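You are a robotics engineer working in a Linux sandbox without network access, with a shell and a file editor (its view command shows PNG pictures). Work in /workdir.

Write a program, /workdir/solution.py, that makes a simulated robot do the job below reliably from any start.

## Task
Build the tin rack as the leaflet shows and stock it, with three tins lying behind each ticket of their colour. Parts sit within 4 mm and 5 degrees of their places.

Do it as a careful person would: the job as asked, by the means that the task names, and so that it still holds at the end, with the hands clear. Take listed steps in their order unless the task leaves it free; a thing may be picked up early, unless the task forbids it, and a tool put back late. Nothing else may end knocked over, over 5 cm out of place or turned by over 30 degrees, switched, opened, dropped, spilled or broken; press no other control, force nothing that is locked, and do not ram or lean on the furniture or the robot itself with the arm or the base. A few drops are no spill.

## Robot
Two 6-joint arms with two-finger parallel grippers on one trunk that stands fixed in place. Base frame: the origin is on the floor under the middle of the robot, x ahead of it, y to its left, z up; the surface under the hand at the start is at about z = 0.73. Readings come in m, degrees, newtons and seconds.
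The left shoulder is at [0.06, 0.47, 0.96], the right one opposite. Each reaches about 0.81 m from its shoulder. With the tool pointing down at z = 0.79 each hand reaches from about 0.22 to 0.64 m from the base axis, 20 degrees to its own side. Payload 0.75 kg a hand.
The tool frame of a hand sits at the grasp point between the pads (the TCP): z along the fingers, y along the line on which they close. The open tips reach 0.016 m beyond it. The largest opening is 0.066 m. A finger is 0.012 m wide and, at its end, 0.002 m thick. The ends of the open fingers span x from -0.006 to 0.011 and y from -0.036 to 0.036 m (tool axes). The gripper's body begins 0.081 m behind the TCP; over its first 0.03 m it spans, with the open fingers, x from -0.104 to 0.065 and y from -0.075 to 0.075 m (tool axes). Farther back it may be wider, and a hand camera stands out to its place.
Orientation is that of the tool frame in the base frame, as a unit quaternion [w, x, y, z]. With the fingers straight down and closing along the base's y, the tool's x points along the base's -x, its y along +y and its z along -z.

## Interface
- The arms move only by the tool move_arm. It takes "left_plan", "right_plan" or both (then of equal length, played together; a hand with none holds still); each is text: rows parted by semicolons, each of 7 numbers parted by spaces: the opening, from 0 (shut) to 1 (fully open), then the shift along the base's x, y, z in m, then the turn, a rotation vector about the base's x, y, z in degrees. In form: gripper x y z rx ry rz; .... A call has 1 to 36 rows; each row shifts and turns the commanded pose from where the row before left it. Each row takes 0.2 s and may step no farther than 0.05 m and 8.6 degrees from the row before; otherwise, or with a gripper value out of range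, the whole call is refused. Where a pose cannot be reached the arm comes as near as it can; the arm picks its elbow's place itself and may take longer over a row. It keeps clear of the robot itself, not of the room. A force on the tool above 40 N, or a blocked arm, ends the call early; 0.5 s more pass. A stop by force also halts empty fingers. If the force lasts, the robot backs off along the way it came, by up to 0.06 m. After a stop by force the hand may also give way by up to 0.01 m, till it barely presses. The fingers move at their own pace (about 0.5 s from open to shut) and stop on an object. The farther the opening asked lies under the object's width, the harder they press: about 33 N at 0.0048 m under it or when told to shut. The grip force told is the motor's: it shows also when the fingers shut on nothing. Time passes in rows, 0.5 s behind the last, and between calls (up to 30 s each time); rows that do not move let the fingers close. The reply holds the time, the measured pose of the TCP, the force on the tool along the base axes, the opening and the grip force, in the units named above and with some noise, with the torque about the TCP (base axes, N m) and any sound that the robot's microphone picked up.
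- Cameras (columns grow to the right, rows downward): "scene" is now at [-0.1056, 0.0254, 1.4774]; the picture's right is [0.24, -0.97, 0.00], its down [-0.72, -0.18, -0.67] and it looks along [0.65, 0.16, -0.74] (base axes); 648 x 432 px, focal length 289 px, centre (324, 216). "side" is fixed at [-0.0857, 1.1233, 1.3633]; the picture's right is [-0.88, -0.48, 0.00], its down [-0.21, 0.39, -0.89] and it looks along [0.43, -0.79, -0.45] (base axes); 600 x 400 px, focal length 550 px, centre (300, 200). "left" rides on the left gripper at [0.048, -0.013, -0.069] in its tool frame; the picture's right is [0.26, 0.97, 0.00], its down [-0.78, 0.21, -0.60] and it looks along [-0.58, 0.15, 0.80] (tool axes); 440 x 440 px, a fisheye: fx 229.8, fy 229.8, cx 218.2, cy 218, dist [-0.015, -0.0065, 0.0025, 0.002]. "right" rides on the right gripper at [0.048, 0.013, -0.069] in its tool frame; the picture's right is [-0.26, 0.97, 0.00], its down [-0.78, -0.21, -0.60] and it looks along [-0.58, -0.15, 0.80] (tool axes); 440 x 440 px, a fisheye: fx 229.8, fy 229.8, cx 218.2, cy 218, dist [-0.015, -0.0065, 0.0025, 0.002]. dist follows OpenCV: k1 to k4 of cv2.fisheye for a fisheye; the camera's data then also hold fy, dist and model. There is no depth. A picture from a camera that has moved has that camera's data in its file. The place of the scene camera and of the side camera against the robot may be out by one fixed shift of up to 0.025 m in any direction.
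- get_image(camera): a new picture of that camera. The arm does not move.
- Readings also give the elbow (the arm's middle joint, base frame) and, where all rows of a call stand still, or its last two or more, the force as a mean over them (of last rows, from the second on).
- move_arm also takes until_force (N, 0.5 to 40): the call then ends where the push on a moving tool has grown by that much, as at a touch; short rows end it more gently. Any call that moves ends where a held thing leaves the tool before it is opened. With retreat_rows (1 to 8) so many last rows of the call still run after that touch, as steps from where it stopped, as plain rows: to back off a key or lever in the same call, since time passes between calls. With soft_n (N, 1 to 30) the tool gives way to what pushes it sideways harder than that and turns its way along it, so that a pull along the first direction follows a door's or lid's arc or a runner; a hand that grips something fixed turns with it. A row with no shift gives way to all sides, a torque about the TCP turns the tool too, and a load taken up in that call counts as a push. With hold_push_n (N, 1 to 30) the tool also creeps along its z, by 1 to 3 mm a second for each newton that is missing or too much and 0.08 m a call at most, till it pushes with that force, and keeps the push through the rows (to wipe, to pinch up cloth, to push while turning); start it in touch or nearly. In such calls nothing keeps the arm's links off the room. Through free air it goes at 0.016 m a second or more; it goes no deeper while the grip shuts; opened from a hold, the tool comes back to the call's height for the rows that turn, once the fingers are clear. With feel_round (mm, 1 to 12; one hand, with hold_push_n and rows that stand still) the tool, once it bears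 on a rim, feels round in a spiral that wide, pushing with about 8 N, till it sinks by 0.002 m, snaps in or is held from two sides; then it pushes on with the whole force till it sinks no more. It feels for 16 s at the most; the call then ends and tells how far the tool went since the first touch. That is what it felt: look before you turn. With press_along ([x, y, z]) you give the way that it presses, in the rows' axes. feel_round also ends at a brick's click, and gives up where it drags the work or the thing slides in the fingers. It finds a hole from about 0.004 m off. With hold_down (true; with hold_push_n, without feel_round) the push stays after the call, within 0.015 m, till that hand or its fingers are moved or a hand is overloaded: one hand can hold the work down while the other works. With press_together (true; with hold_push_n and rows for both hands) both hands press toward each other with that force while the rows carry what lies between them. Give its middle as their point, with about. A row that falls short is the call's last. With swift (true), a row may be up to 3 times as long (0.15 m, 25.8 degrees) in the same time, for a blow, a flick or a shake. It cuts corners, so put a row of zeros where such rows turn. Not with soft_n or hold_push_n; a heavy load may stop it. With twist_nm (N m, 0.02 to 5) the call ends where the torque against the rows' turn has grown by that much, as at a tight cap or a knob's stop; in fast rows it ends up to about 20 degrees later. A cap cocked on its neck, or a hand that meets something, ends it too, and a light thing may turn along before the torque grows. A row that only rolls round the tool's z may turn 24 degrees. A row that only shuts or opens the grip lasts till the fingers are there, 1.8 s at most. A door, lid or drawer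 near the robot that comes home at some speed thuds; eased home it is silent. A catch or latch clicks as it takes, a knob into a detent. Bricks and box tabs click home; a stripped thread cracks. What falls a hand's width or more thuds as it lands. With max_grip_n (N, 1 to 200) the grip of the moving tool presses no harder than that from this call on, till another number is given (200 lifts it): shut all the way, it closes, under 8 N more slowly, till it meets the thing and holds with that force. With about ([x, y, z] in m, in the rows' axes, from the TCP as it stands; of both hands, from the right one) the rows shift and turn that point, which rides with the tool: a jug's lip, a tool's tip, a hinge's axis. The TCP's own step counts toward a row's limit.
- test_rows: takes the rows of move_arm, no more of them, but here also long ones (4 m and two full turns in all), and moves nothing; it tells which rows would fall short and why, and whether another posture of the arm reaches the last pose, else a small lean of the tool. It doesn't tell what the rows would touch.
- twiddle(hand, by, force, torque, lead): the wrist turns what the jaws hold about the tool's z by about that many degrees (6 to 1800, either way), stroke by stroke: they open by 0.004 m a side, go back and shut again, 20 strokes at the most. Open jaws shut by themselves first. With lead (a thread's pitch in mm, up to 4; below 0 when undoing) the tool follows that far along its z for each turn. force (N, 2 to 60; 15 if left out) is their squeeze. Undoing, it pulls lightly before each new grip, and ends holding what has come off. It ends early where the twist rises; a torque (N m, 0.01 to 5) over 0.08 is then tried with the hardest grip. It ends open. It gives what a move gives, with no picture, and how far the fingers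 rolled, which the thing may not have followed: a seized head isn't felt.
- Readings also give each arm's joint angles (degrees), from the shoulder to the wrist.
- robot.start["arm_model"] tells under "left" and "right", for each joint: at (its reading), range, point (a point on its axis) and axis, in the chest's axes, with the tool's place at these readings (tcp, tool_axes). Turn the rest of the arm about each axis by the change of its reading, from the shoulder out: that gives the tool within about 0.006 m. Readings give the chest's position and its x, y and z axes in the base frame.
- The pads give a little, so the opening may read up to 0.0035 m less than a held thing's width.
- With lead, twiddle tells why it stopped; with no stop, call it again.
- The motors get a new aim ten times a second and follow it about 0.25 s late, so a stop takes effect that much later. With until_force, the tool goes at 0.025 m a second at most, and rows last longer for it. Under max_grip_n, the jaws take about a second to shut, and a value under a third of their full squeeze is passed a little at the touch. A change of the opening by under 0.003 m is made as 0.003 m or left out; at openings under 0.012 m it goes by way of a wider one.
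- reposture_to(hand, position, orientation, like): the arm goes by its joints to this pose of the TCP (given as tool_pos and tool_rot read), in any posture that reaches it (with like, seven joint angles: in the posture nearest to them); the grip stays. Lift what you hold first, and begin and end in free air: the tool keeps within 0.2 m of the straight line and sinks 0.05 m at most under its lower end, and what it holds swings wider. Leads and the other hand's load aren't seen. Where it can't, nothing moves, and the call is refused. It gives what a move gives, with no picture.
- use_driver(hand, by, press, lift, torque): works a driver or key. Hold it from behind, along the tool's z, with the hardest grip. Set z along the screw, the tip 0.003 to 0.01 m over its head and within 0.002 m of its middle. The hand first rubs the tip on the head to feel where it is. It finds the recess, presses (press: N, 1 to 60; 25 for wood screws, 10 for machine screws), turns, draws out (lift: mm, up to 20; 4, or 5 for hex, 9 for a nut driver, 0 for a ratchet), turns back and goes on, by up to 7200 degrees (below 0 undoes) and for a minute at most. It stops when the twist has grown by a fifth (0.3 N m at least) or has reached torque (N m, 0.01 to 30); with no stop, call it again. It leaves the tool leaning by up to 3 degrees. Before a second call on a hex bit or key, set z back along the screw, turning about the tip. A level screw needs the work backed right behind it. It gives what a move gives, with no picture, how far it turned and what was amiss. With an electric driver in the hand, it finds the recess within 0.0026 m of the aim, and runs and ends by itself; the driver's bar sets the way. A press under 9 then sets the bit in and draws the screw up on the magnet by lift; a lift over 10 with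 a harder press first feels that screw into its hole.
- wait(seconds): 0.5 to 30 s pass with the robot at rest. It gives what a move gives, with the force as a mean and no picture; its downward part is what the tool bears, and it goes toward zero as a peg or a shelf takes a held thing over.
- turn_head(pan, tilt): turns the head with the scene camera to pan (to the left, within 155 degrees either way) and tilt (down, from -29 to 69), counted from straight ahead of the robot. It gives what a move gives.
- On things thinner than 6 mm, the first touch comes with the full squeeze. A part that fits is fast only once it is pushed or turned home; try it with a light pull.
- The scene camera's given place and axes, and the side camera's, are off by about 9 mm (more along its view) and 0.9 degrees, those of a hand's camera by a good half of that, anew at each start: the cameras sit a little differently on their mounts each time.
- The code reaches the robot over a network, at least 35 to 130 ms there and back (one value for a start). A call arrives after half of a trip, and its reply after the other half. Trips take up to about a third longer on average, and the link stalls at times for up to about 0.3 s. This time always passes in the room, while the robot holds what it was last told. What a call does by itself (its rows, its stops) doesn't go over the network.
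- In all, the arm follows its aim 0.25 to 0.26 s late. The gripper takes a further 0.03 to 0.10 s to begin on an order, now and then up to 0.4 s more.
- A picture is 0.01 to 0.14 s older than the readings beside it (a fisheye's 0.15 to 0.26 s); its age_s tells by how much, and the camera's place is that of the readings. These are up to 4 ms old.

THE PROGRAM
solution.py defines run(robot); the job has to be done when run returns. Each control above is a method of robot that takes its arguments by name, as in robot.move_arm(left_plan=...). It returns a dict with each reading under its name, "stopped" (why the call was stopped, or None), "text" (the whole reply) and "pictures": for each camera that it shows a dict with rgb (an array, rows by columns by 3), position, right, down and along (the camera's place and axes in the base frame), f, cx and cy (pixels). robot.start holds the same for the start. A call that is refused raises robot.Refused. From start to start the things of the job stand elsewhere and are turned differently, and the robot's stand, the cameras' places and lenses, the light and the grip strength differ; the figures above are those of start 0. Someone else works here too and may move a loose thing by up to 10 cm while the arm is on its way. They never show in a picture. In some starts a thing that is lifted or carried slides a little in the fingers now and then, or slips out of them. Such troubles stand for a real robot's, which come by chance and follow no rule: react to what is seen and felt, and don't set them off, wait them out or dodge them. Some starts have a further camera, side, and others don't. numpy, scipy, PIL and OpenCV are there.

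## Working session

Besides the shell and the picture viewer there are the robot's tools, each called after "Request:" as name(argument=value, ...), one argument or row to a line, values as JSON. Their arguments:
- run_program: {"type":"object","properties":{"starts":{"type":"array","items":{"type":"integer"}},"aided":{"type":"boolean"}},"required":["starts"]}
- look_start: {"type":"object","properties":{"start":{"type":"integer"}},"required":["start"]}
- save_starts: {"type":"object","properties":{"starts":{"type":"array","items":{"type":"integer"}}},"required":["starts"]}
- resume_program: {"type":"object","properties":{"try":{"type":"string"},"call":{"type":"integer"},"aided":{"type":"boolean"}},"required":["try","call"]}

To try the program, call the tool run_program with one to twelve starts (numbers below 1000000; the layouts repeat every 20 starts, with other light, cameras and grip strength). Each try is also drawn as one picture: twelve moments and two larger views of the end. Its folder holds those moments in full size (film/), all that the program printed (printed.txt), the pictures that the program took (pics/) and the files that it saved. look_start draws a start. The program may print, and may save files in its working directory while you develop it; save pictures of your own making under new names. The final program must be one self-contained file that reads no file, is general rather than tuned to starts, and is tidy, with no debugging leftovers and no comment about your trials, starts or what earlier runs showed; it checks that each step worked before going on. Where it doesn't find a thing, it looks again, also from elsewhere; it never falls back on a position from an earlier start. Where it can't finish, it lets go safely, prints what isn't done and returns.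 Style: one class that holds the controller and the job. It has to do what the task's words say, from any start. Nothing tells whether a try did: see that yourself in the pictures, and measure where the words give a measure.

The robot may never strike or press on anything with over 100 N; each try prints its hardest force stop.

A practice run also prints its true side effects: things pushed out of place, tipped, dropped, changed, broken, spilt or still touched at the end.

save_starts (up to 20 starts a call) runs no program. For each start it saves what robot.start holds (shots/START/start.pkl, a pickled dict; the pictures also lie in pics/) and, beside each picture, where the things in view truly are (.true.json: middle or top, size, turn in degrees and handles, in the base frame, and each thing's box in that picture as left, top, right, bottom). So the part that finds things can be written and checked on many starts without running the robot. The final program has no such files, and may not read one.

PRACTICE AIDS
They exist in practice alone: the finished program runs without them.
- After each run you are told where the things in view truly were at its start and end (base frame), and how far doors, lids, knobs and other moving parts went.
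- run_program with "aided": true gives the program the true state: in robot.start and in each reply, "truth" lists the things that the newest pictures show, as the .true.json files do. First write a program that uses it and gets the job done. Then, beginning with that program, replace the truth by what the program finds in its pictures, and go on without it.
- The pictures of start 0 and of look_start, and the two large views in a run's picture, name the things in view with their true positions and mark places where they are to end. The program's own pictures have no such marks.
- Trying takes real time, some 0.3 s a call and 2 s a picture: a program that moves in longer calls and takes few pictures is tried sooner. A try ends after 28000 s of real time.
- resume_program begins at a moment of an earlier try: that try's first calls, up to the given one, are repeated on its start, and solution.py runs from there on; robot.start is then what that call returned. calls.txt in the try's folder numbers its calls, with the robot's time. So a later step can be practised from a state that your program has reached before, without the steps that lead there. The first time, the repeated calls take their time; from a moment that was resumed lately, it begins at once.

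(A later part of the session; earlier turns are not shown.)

View /workdir/v/s.png

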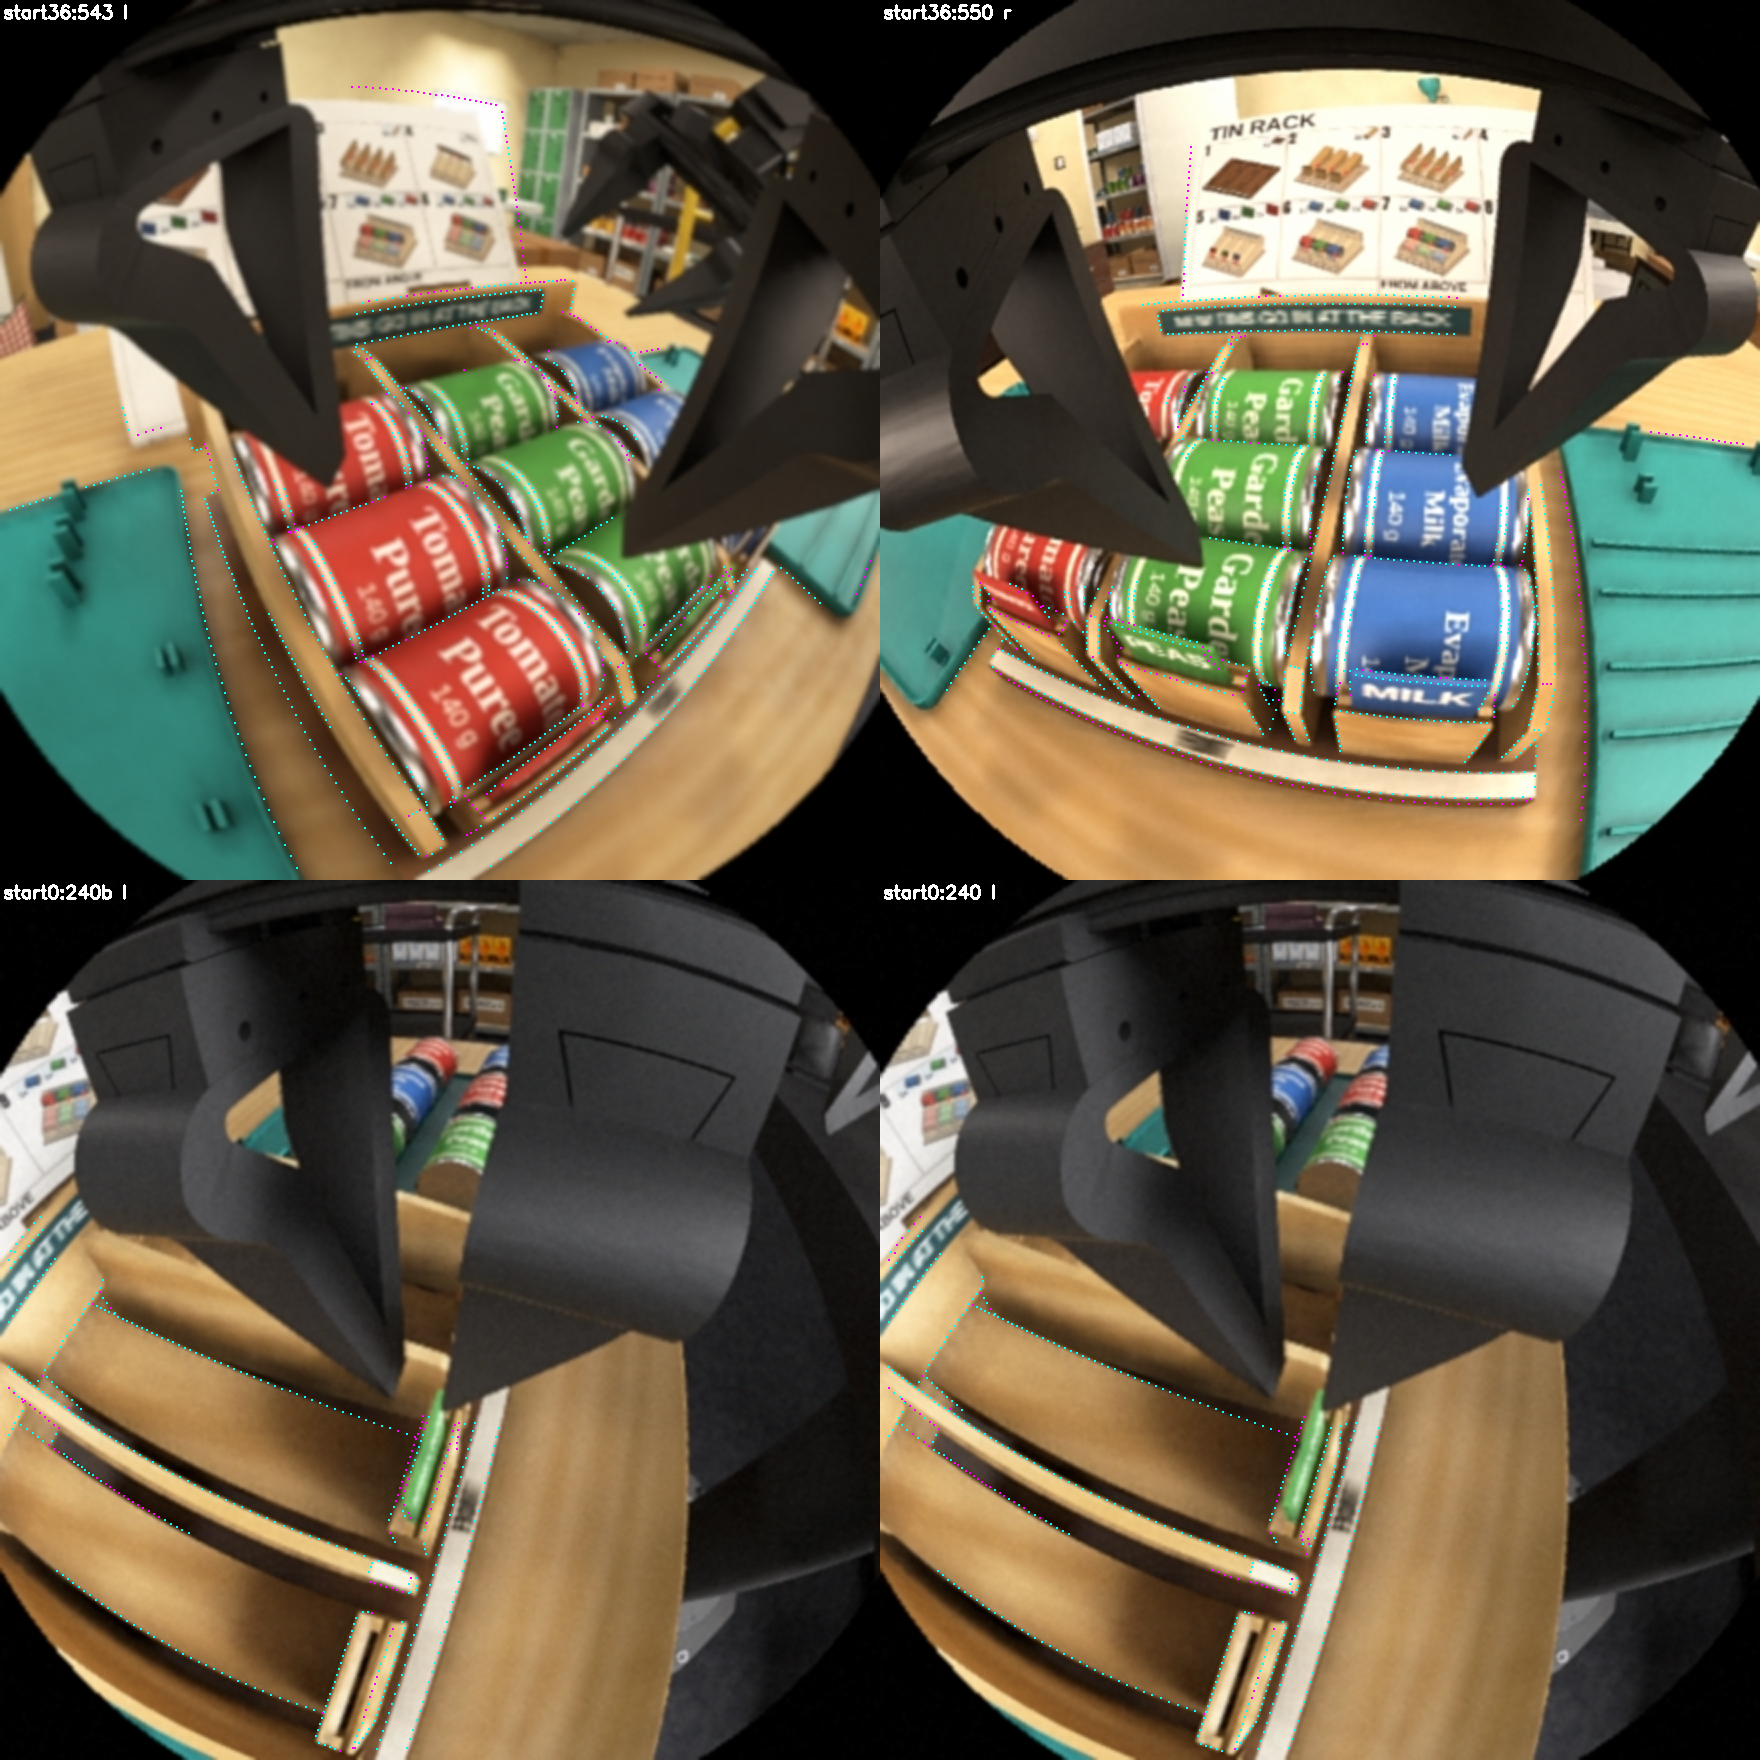

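```bash
cd /workdir && cat build.sh && wc -l src/*.py && cat src/10_geometry.py src/20_shapes.py
```

```text
#!/bin/bash
# build.sh [extra dev files]: lib.py = all but run(); solution.py = lib + extras (or the final file with none)
cd /workdir; cat src/[1-8]*.py src/x_dev.py > lib.py
if [ $# = 0 ]; then cat src/[1-9]*.py > solution.py; else cat lib.py "$@" > solution.py; fi
python -c "import ast;ast.parse(open('solution.py').read())"
   160 src/10_geometry.py
   265 src/20_shapes.py
   220 src/30_vision.py
   220 src/40_estimate.py
   272 src/50_look.py
   228 src/60_motion.py
   108 src/65_find.py
    86 src/70_plan.py
   336 src/80_job.py
    10 src/90_run.py
    93 src/x_dev.py
    51 src/x_drift.py
    12 src/x_full.py
    87 src/x_show.py
    10 src/x_survey.py
  2158 total
"""Builds the tin rack and stocks it, with two arms and their cameras."""
from itertools import product
from types import SimpleNamespace

import cv2
import numpy as np
from scipy.optimize import linear_sum_assignment
from scipy.spatial import ConvexHull
from scipy.spatial.distance import cdist
from scipy.spatial.transform import Rotation

MM = 1e-3
DEG = np.pi / 180
HANDS = ("left", "right")
OTHER = {"left": "right", "right": "left"}


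# ---------------------------------------------------------------- rigid motions

def shift(x=0.0, y=0.0, z=0.0):
    """A translation; the arguments may be arrays."""
    x, y, z = np.broadcast_arrays(x, y, z)
    T = np.broadcast_to(np.eye(4), x.shape + (4, 4)).copy()
    T[..., 0, 3], T[..., 1, 3], T[..., 2, 3] = x, y, z
    return T


def turn(axis, angle):
    """A rotation about the axis 0, 1 or 2; the angle may be an array."""
    angle = np.asarray(angle, float)
    i, j = (axis + 1) % 3, (axis + 2) % 3
    T = np.broadcast_to(np.eye(4), angle.shape + (4, 4)).copy()
    T[..., i, i] = T[..., j, j] = np.cos(angle)
    T[..., j, i] = np.sin(angle)
    T[..., i, j] = -np.sin(angle)
    return T


def inv(T):
    out = T.copy()
    out[..., :3, :3] = np.swapaxes(T[..., :3, :3], -1, -2)
    out[..., :3, 3] = -(out[..., :3, :3] @ T[..., :3, 3:])[..., 0]
    return out


def apply(T, points):
    return np.asarray(points) @ np.swapaxes(T[..., :3, :3], -1, -2) + (
        T[:3, 3] if T.ndim == 2 else T[..., None, :3, 3])


def to_pose(step):
    """The pose made of a shift and a rotation vector."""
    T = shift(*step[:3])
    T[:3, :3] = Rotation.from_rotvec(step[3:]).as_matrix()
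    return T


def to_step(T):
    return np.r_[T[:3, 3], Rotation.from_matrix(T[:3, :3]).as_rotvec()]


def difference(A, B):
    """Shift and rotation vector, in the outer axes, that take pose A to pose B."""
    return np.r_[B[:3, 3] - A[:3, 3], Rotation.from_matrix(B[:3, :3] @ A[:3, :3].T).as_rotvec()]


def moved(A, step):
    """The pose A after a shift and a turn about its own origin, both in the outer axes."""
    T = to_pose(step) @ A
    T[:3, 3] = A[:3, 3] + step[:3]
    return T


def blend(A, B, share):
    return moved(A, difference(A, B) * share)


def adjoint(T):
    """Takes a small shift and turn from the frame T to the outer frame."""
    A = np.kron(np.eye(2), T[:3, :3])
    A[:3, 3:] = np.cross(T[:3, 3], T[:3, :3].T).T
    return A


def unit(v):
    v = np.asarray(v, float)
    return v / (np.linalg.norm(v, axis=-1, keepdims=True) + 1e-12)


# ---------------------------------------------------------------- the arms

UPPER_ARM = (0.06, 0.3)
FOREARM = 0.3
WRIST_TO_TCP = 0.1997
JOINT_AXES = (2, 1, 1, 2, 1, 2)
JOINT_LOW = np.array([-170, -100, 24, -165, 10, -170]) * DEG
JOINT_HIGH = np.array([170, 69, 172, 165, 122, 170]) * DEG
REAL_JOINTS = [0, 1, 3, 4, 5, 6]
FULL_GAP = 0.066
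PAD = np.array([3, 0, 10]) * MM

# How far each joint trails its command, as a first guess and how sure that is: by an offset,
# by the lever of the hand's weight, by a load's torque, by friction, and by friction under weight.
LAG = np.array([[0, 0, 0.3, 0.30, 0], [0, 2.5, 0.32, 0.12, 1.38], [0, 2.0, 0.25, 0.14, 0.8],
                [0, 5.2, 0.6, 0.16, 0], [0, 2.0, 0.6, 0.12, 0], [0, 0, 0.6, 0.30, 0]]) * DEG
LAG_DOUBT = np.array([0.12, 0.4, 0.1, 0.08, 0.2]) * DEG
STICK_SLIP = 0.25 * DEG


def links(shoulder, q):
    """The frames after each of the six joints; the last one is the tool's."""
    q = np.asarray(q)
    steps = (shift(*shoulder), np.eye(4), shift(UPPER_ARM[0], 0, UPPER_ARM[1]),
             shift(z=FOREARM), np.eye(4), shift(z=WRIST_TO_TCP))
    frames, T = [], np.eye(4)
    for j, axis in enumerate(JOINT_AXES):
        T = T @ steps[j] @ turn(axis, q[..., j])
        frames.append(T)
    return frames


def forward(shoulder, q):
    return links(shoulder, q)[-1]


def jacobian(shoulder, q):
    """Shift and turn of the tool, in the base axes, for a turn of each joint."""
    frames = links(shoulder, q)
    axes = np.array([T[:3, axis] for T, axis in zip(frames, JOINT_AXES)])
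    levers = frames[-1][:3, 3] - np.array([T[:3, 3] for T in frames])
    return np.vstack([np.cross(axes, levers).T, axes.T])


def inverse(shoulder, T):
    """Joint angles with the elbow up and the wrist bent down, and the wrist's distance."""
    d = T[..., :3, 3] - WRIST_TO_TCP * T[..., :3, 2] - shoulder
    reach = np.linalg.norm(d, axis=-1)
    a, b, offset = np.hypot(*UPPER_ARM), FOREARM, np.arctan2(*UPPER_ARM)
    bend = np.arccos(np.clip((reach ** 2 - a * a - b * b) / (2 * a * b), -1, 1))
    q1 = np.arctan2(d[..., 1], d[..., 0])
    q2 = (np.arctan2(np.hypot(d[..., 0], d[..., 1]), d[..., 2]) - offset
          - np.arctan2(b * np.sin(bend), a + b * np.cos(bend)))
    q3 = offset + bend
    W = inv(turn(2, q1) @ turn(1, q2 + q3)) @ T
    q4 = np.arctan2(W[..., 1, 2], W[..., 0, 2])
    q5 = np.arccos(np.clip(W[..., 2, 2], -1, 1))
    q6 = np.arctan2(W[..., 2, 1], -W[..., 2, 0])
    return np.stack([q1, q2, q3, q4, q5, q6], -1), reach


def rise(shoulder, q, point):
    """How far a point of the tool's frame rises with a turn of each joint."""
    J = jacobian(shoulder, q)
    return J[2] + np.cross(J[3:].T, forward(shoulder, q)[:3, :3] @ point)[:, 2]


def hand_pose(position, yaw=0.0, pitch=0.0, roll=0.0):
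    """A tool pose with the fingers down, then leant back, leant sideways and turned (degrees)."""
    return (shift(*position) @ turn(2, yaw * DEG) @ turn(0, roll * DEG)
            @ turn(1, (180 - pitch) * DEG))


# ---------------------------------------------------------------- shapes
# Sizes are in mm. A part's x runs along it, its z up, and the fingers close along its y.

PLANES = 14
TABLE = 0.73
TRAY_FLOOR = 4
BASE_TOP = 16
POCKET_DEPTH = 12
TAB_DEPTH = 10
TICKET_DEPTH = 14
LANES = {"red": 81, "green": 0, "blue": -81}
SLOTS = (121.5, 40.5, -40.5, -121.5)
TIN_RADIUS = 27


def edge(a, b, face1, face2, dark=0, smooth=0, group=-1):
    """An edge from a to b; the faces are vectors across its two sides.

    dark is 1 where face 1 is the darker one and -1 where face 2 is. A smooth edge
    shows only as an outline. Edges of one group share their error in a picture.
    """
    return np.r_[np.r_[a, b, face1, face2] * MM, dark, smooth, group]


def extruded(outline, half):
    return [(x, y, z) for x, z in outline for y in (-half, half)]


def cuboid(xs, ys, zs):
    return [(x, y, z) for x in xs for y in ys for z in zs]


def prism_edges(outline, half):
    """The edges of an outline in x and z that is drawn out along y."""
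    outline = np.array(outline, float)
    after = np.roll(outline, -1, 0)
    sense = np.sign(np.sum(outline[:, 0] * after[:, 1] - outline[:, 1] * after[:, 0]))
    edges = []
    for z, a, b in zip(np.roll(outline, 1, 0), outline, after):
        dx, dz = unit(b - a) * 8 * sense
        for y in (-half, half):
            edges.append(edge((a[0], y, a[1]), (b[0], y, b[1]), (-dz, 0, dx), (0, -2 * y, 0)))
        edges.append(edge((a[0], -half, a[1]), (a[0], half, a[1]),
                          np.insert(b - a, 1, 0), np.insert(z - a, 1, 0)))
    return edges


def marking(corners, dark=0):
    """The edges of a rectangle that is painted on a face or sunk into it."""
    c = np.array(corners, float)
    edges = []
    for i in range(4):
        across = c[i - 1] - c[i]
        edges.append(edge(c[i], c[(i + 1) % 4], unit(across) * min(8, np.linalg.norm(across)),
                          -8 * unit(across), dark))
    return edges


def rectangle(x0, x1, y0, y1, z):
    return [(x0, y0, z), (x1, y0, z), (x1, y1, z), (x0, y1, z)]


def patch(xs, ys, zs, colour, count=8):
    """Points on a grid that have one colour."""
    axes = [np.unique(np.linspace(v[0], v[-1], count)) for v in (xs, ys, zs)]
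    return [(p, colour) for p in cuboid(*axes)]


def make_shape(edges, solids, colours=(), spacing=12, middle=(0, 0, 0), tilts=(0,), yaws=range(-39, 40, 3), **facts):
    """Edges to see, convex solids that hide and collide, points on their skin, and the ways to lie on the table."""
    planes, skin = [], []
    for corners in solids:
        hull = ConvexHull(np.array(corners, float))
        faces = np.unique(hull.equations.round(6), axis=0) * [1, 1, 1, MM]
        planes.append(np.resize(faces, (PLANES, 4)))
        for a, b, c in hull.points[hull.simplices]:
            n = int(max(np.linalg.norm(v) for v in (a - b, b - c, c - a)) / spacing) + 1
            i, j = np.triu_indices(n + 1)
            skin.append(a + np.outer(i / n, b - a) + np.outer(1 - j / n, c - a))
    skin = np.vstack([np.vstack(solids)] + skin)
    first = np.unique(np.round(skin / spacing), axis=0, return_index=True)[1]
    skin = skin[np.union1d(first, np.arange(sum(map(len, solids))))]
    edges = np.array(edges).reshape(-1, 15)
    edges[:, 14] = np.where(edges[:, 14] < 0, np.arange(len(edges)), edges[:, 14])
    rests = turn(0, np.array(tilts) * DEG) @ shift(*np.array(middle) * -MM)
    rests[:, 2, 3] -= apply(rests, skin * MM)[..., 2].min(1)
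    return SimpleNamespace(
        edges=edges, planes=np.array(planes), skin=skin * MM, middle=np.array(middle) * MM, rests=rests, yaws=yaws,
        bounds=np.array([(np.min(s, 0), np.max(s, 0)) for s in solids], float) * MM,
        spots=np.array([p for p, _ in colours], float).reshape(-1, 3) * MM,
        colours=[c for _, c in colours], **facts)


def make_part(edges, solids, colours, pads, spacing=12, **facts):
    """A shape that is carried; pads lists where the fingers may hold it, as (x, z, cost).

    The hand may lean along it by the pitches, and sideways by the rolls, each with its cost.
    It comes free of its tray after a lift, and can catch on the rack at the ledges' heights.
    """
    usual = dict(pitches=range(-90, 91, 15), rolls={roll: abs(roll) / 2.5 for roll in range(-20, 21, 5)},
                 turnover=np.eye(4), opening=22, lift=45, tilts=(0, 30, -30, 60, -60, 90, -90), yaws=range(0, 360, 4))
    return make_shape(edges, solids, colours, spacing, pads=pads, **{**usual, **facts})


def ramp_top(x):
    return 16.8 + (x + 95.5) * 0.1803


def divider_top(x):
    return np.interp(x, (-106.7, -94.7, 76.5), (40.1, 52.1, 85.7))


def base_shape():
    outline = [(-123.7, 0), (120, 0), (120, BASE_TOP), (-123.7, BASE_TOP)]
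    edges = prism_edges(outline, 135)
    edges.append(edge((-112.4, -135, BASE_TOP), (-112.4, 135, BASE_TOP), (8, 0, 0), (-8, 0, 0), 1))
    for y in LANES.values():
        edges += marking(rectangle(-108, 108, y - 25.5, y + 25.5, BASE_TOP))
    for y in SLOTS:
        for x in (-65, 45):
            edges += marking(rectangle(x - 20.5, x + 20.5, y - 3.3, y + 3.3, BASE_TOP), 1)
    colours = (patch((-100, 110), (-125, 125), (BASE_TOP,), "brown")
               + patch((-118,), (-125, 125), (BASE_TOP,), "white", 24)
               + patch((-140,), (-125, 125), (0,), "wood", 12)
               + patch((-100, 110), (-146,), (0,), "wood") + patch((-100, 110), (146,), (0,), "wood"))
    return make_shape(edges, [extruded(outline, 135)], colours, 40)


def tray_shape(first_clip):
    edges, x, y = [], 174.5, 139.2
    for z, inset in ((9, 0), (0, 1)):
        corners = np.array(rectangle(inset - x, x - inset, inset - y, y - inset, z), float)
        for i in range(4):
            a, b = corners[i], corners[(i + 1) % 4]
            along, inward = 16 * unit(b - a), 8 * unit(corners[i - 1] - a)
            edges.append(edge(a + along, b - along, inward, (0, 0, 9 - 2 * z), 1, 1))
    colours = patch((8 - x, x - 8), (8 - y, y - 8), (TRAY_FLOOR,), "teal", 16)
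    for side in (-1, 1):
        colours += patch((-x, x), (side * (y + 12),), (0,), "wood", 12)
        for end in (-1, 1):
            colours += patch((end * (x + 15), end * (x + 70)), (side * (y - 25), side * (y - 8)), (0,), "not teal", 3)
    clips = [cuboid((first_clip, 163), ys, (0, 30)) for ys in ((72, 88), (-68, -52))]
    return make_shape(edges, [cuboid((2 - x, x - 2), (2 - y, y - 2), (0, TRAY_FLOOR))] + clips, colours, 60)


def leaflet_shape():
    half, top = 210, (110, 275)
    sheet = [(0, -half, 0), (0, half, 0), (top[0], half, top[1]), (top[0], -half, top[1])]
    colours = [((top[0] * s, y, top[1] * s), "white")
               for s in (0.04, 0.1, 0.3, 0.5) for y in np.linspace(12 - half, half - 12, 16)]
    colours += patch((-15,), (-half, half), (0,), "wood", 24)
    for side in (-1, 1):
        colours += patch((0, 40), (side * (half + 20),), (0,), "wood", 6)
    return make_shape(marking(sheet, -1), [extruded([(0, 0), top, (top[0] + 60, 0)], half)], colours, 80)


def ramp_shape():
    wedge = [(-95.5, ramp_top(-95.5)), (107.5, ramp_top(107.5)), (107.5, 2.7)]
    lip = [(-107.5, 2.7), (-107.5, 58), (-95.5, 58)]
    edges = prism_edges(lip + wedge, 25) + marking(rectangle(-102.9, -100.1, -20.5, 20.5, 54), 1)
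    solids = [extruded(wedge + [(-95.5, 2.7)], 25), extruded(lip + [(-95.5, 2.7)], 25)]
    colours = [((x, y, ramp_top(x)), "wood") for x in np.linspace(-80, 100, 8) for y in (-17, 17)]
    pads = [(x, ramp_top(x) - depth, cost) for x in np.arange(-26.5, 66, 13) for depth, cost in ((15, 0), (8, 0.3))]
    return make_part(edges, solids, colours, pads, width=50, opening=62, middle=(12.5, 0, 20), weight=2.2,
                     lift=30, ledges=[POCKET_DEPTH], tilts=(0, 90, -90), rolls={0: 0, -5: 0.8, 5: 0.8, -10: 3, 10: 3})


def divider_shape():
    front = [(-106.7, 0), (-106.7, 40.1), (-94.7, 52.1), (76.5, 85.7), (92.8, 85.7), (95.75, 80.7)]
    floor = [(95.75, 67.7), (102.45, 67.7)]
    back = [(102.45, 80.7), (105.4, 85.7), (116.3, 85.7), (116.3, 0)]
    tabs = [[(x + 20, 0), (x + 20, 1 - TAB_DEPTH), (x - 20, 1 - TAB_DEPTH), (x - 20, 0)] for x in (45, -65)]
    pieces = [front + [(95.75, 0)], floor + [(90, 0), (108, 0)], back + [(102.45, 0)]] + tabs
    colours = [((x, 0, divider_top(x)), "wood") for x in np.linspace(-90, 85, 10)]
    pads = [(x, divider_top(x) - depth, cost) for x in range(-85, 76, 20) for depth, cost in ((22, 0), (11, 0.25))]
    return make_part(prism_edges(front + floor + back + tabs[0] + tabs[1], 3), [extruded(p, 3) for p in pieces],
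                     colours, pads, width=6, middle=(15, 0, 35), weight=0.6, ledges=[TAB_DEPTH])


def header_shape():
    outline, half = [(133.5, 0), (133.5, 56.5), (-133.5, 56.5), (-133.5, 0)], 3.33
    for x in SLOTS[::-1]:
        outline += [(x - 5.5, 0), (x - half, 6), (x - half, 17.5), (x + half, 17.5), (x + half, 6), (x + 5.5, 0)]
    label = [(-100, -3.2, 35.8), (100, -3.2, 35.8), (100, -3.2, 53), (-100, -3.2, 53)]
    solids = [cuboid((-133.5, 133.5), (-3, 3), (17.5, 56.5))]
    solids += [cuboid(xs, (-3, 3), (0, 30))
               for xs in ((-133.5, -127), (-116, -46), (-35, 35), (46, 116), (127, 133.5))]
    pads = [(x, 56.5 - depth, cost) for x in range(-100, 101, 20) for depth, cost in ((18, 0), (9, 0.25))]
    return make_part(prism_edges(outline, 3) + marking(label, 1), solids, patch((-120, 120), (-3.2,), (26,), "wood", 10),
                     pads, width=6, middle=(0, 0, 29), weight=0.5, ledges=[35.5, 18])


def ticket_shape():
    outline = [(-20, 36), (-20, 5), (-17, 0), (17, 0), (20, 5), (20, 36)]
    colours = sum((patch((-14, 14), (y,), (15, 21), "label", 3) for y in (-1.1, 1.1)), [])
    pads = [(x, z, cost + abs(x) / 60) for x in (-13, 0, 13) for z, cost in ((30, 0), (33, 0.5))]
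    return make_part(prism_edges(outline, 1), [extruded(outline, 1)], colours, pads, 8, width=2, opening=18,
                     middle=(0, 0, 18), weight=0.03, lift=35, ledges=[TICKET_DEPTH], pitches=range(-90, 91, 10),
                     yaws=range(0, 180, 12))


def tin_shape():
    angles = np.arange(24) * 15 * DEG
    ring = np.c_[0 * angles, np.cos(angles), np.sin(angles)] * TIN_RADIUS
    x = np.array([1.0, 0, 0])
    edges = []
    for z, a, b in zip(np.roll(ring, 1, 0), ring, np.roll(ring, -1, 0)):
        edges.append(edge(a - 30 * x, a + 30 * x, b - a, z - a, smooth=1, group=len(edges)))
        for k, end in enumerate((-x, x)):
            edges.append(edge(a + 35 * end, b + 35 * end, -8 * end, -0.3 * a, group=1 + 3 * k))
            edges.append(edge(a + 24 * end, b + 24 * end, -8 * end, 3 * end, 1, group=2 + 3 * k))
            edges.append(edge(a + 26.6 * end, b + 26.6 * end, 3.5 * end, -3 * end, 1, group=3 + 3 * k))
    colours = [(a + s * x, "label") for a in ring[::2] for s in (-21, -12, 0, 12, 21)]
    return make_part(edges, [np.vstack([ring[::2] - 35 * x, ring[::2] + 35 * x])], colours,
                     [(0, -2, 0), (-15, -2, 0.1), (15, -2, 0.1)], width=54, opening=66, middle=(0, 0, 0), weight=1.7,
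                     pitches=range(-45, 46, 15), rolls={roll: (roll / 50) ** 2 for roll in range(-40, 41, 10)},
                     turnover=turn(0, np.pi), lift=30, ledges=[48], tilts=(0,), yaws=range(-180, 0, 9))


def finger_shape(side):
    corners = [(x, side * y, z) for z, xs, thick in ((16, (-3, 9), 2.5), (-45, (-24, 30), 30), (-81, (-19, 24), 30))
               for x in xs for y in (0, thick)]
    return make_shape([], [corners], spacing=7)


def palm_shape():
    return make_shape([], [cuboid((-20, 25), (-75, 75), (-97, -76)), cuboid((-104, -55), (-25, 25), (-130, -90)),
                           cuboid((-55, 28), (-30, 30), (-135, -97)), cuboid((-28, 28), (-30, 30), (-225, -135))],
                      spacing=16)


SHAPES = {
    "base": base_shape(), "leaflet": leaflet_shape(),
    "parts tray": tray_shape(74), "tins tray": tray_shape(95),
    "ramp": ramp_shape(), "divider": divider_shape(), "header": header_shape(),
    "ticket": ticket_shape(), "tin": tin_shape(),
}
FINGERS = {side: finger_shape(side) for side in (-1, 1)}
PALM = palm_shape()
LENS = make_shape([], [cuboid((-12, 12), (-12, 12), (-14, 9)), cuboid((-30, 5), (-10, 10), (-40, -14))], spacing=10)
LENS_PLACE = np.array([48, 0, -69]) * MM
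HAND_BALLS = ((3, 3, 10, 8), (3, 5, -5, 13), (3, 8, -25, 20), (3, 10, -50, 28), (2, 0, -87, 26), (2, 50, -87, 26),
              (48, 13, -72, 17), (32, 0, -97, 22), (-80, 0, -110, 32), (-35, 0, -116, 28), (0, 0, -150, 38),
              (0, 0, -200, 38))
FOREARM_LINK = make_shape([], [cuboid((-27, 27), (-32, 32), (-25, 300))], spacing=40)
UPPER_LINK = make_shape([], [cuboid((-25, 45), (-45, 45), (-30, 325))], spacing=60)
ROOM = make_shape([], [cuboid((-300, 190), (-900, 900), (0, 840)), cuboid((0, 1500), (-1500, 1500), (0, 730))],
                  spacing=5000)


def at(x, y, z, yaw=0):
    return shift(x * MM, y * MM, z * MM) @ turn(2, yaw * DEG)


# What each tray holds, and where.
KIT = {
    "parts tray": [("ramp", at(78 * i - 135.3, 21, TRAY_FLOOR, -90)) for i in range(3)]
    + [("ticket", at(78 * i - 135.3, -119, TRAY_FLOOR)) for i in range(3)]
    + [("divider", at(36 * i + 81.7, 4.4, TRAY_FLOOR + TAB_DEPTH, -90)) for i in range(3)],
    "tins tray": [("tin", at(84 * i - 134.6, 90 * j + 0.6, TRAY_FLOOR + TIN_RADIUS, -90))
                  for i in range(3) for j in (1, 0, -1)]
    + [("header", at(102, 0.6, TRAY_FLOOR + 0.4, -90)), ("divider", at(150.3, 5.4, TRAY_FLOOR + TAB_DEPTH, -90))],
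}
```

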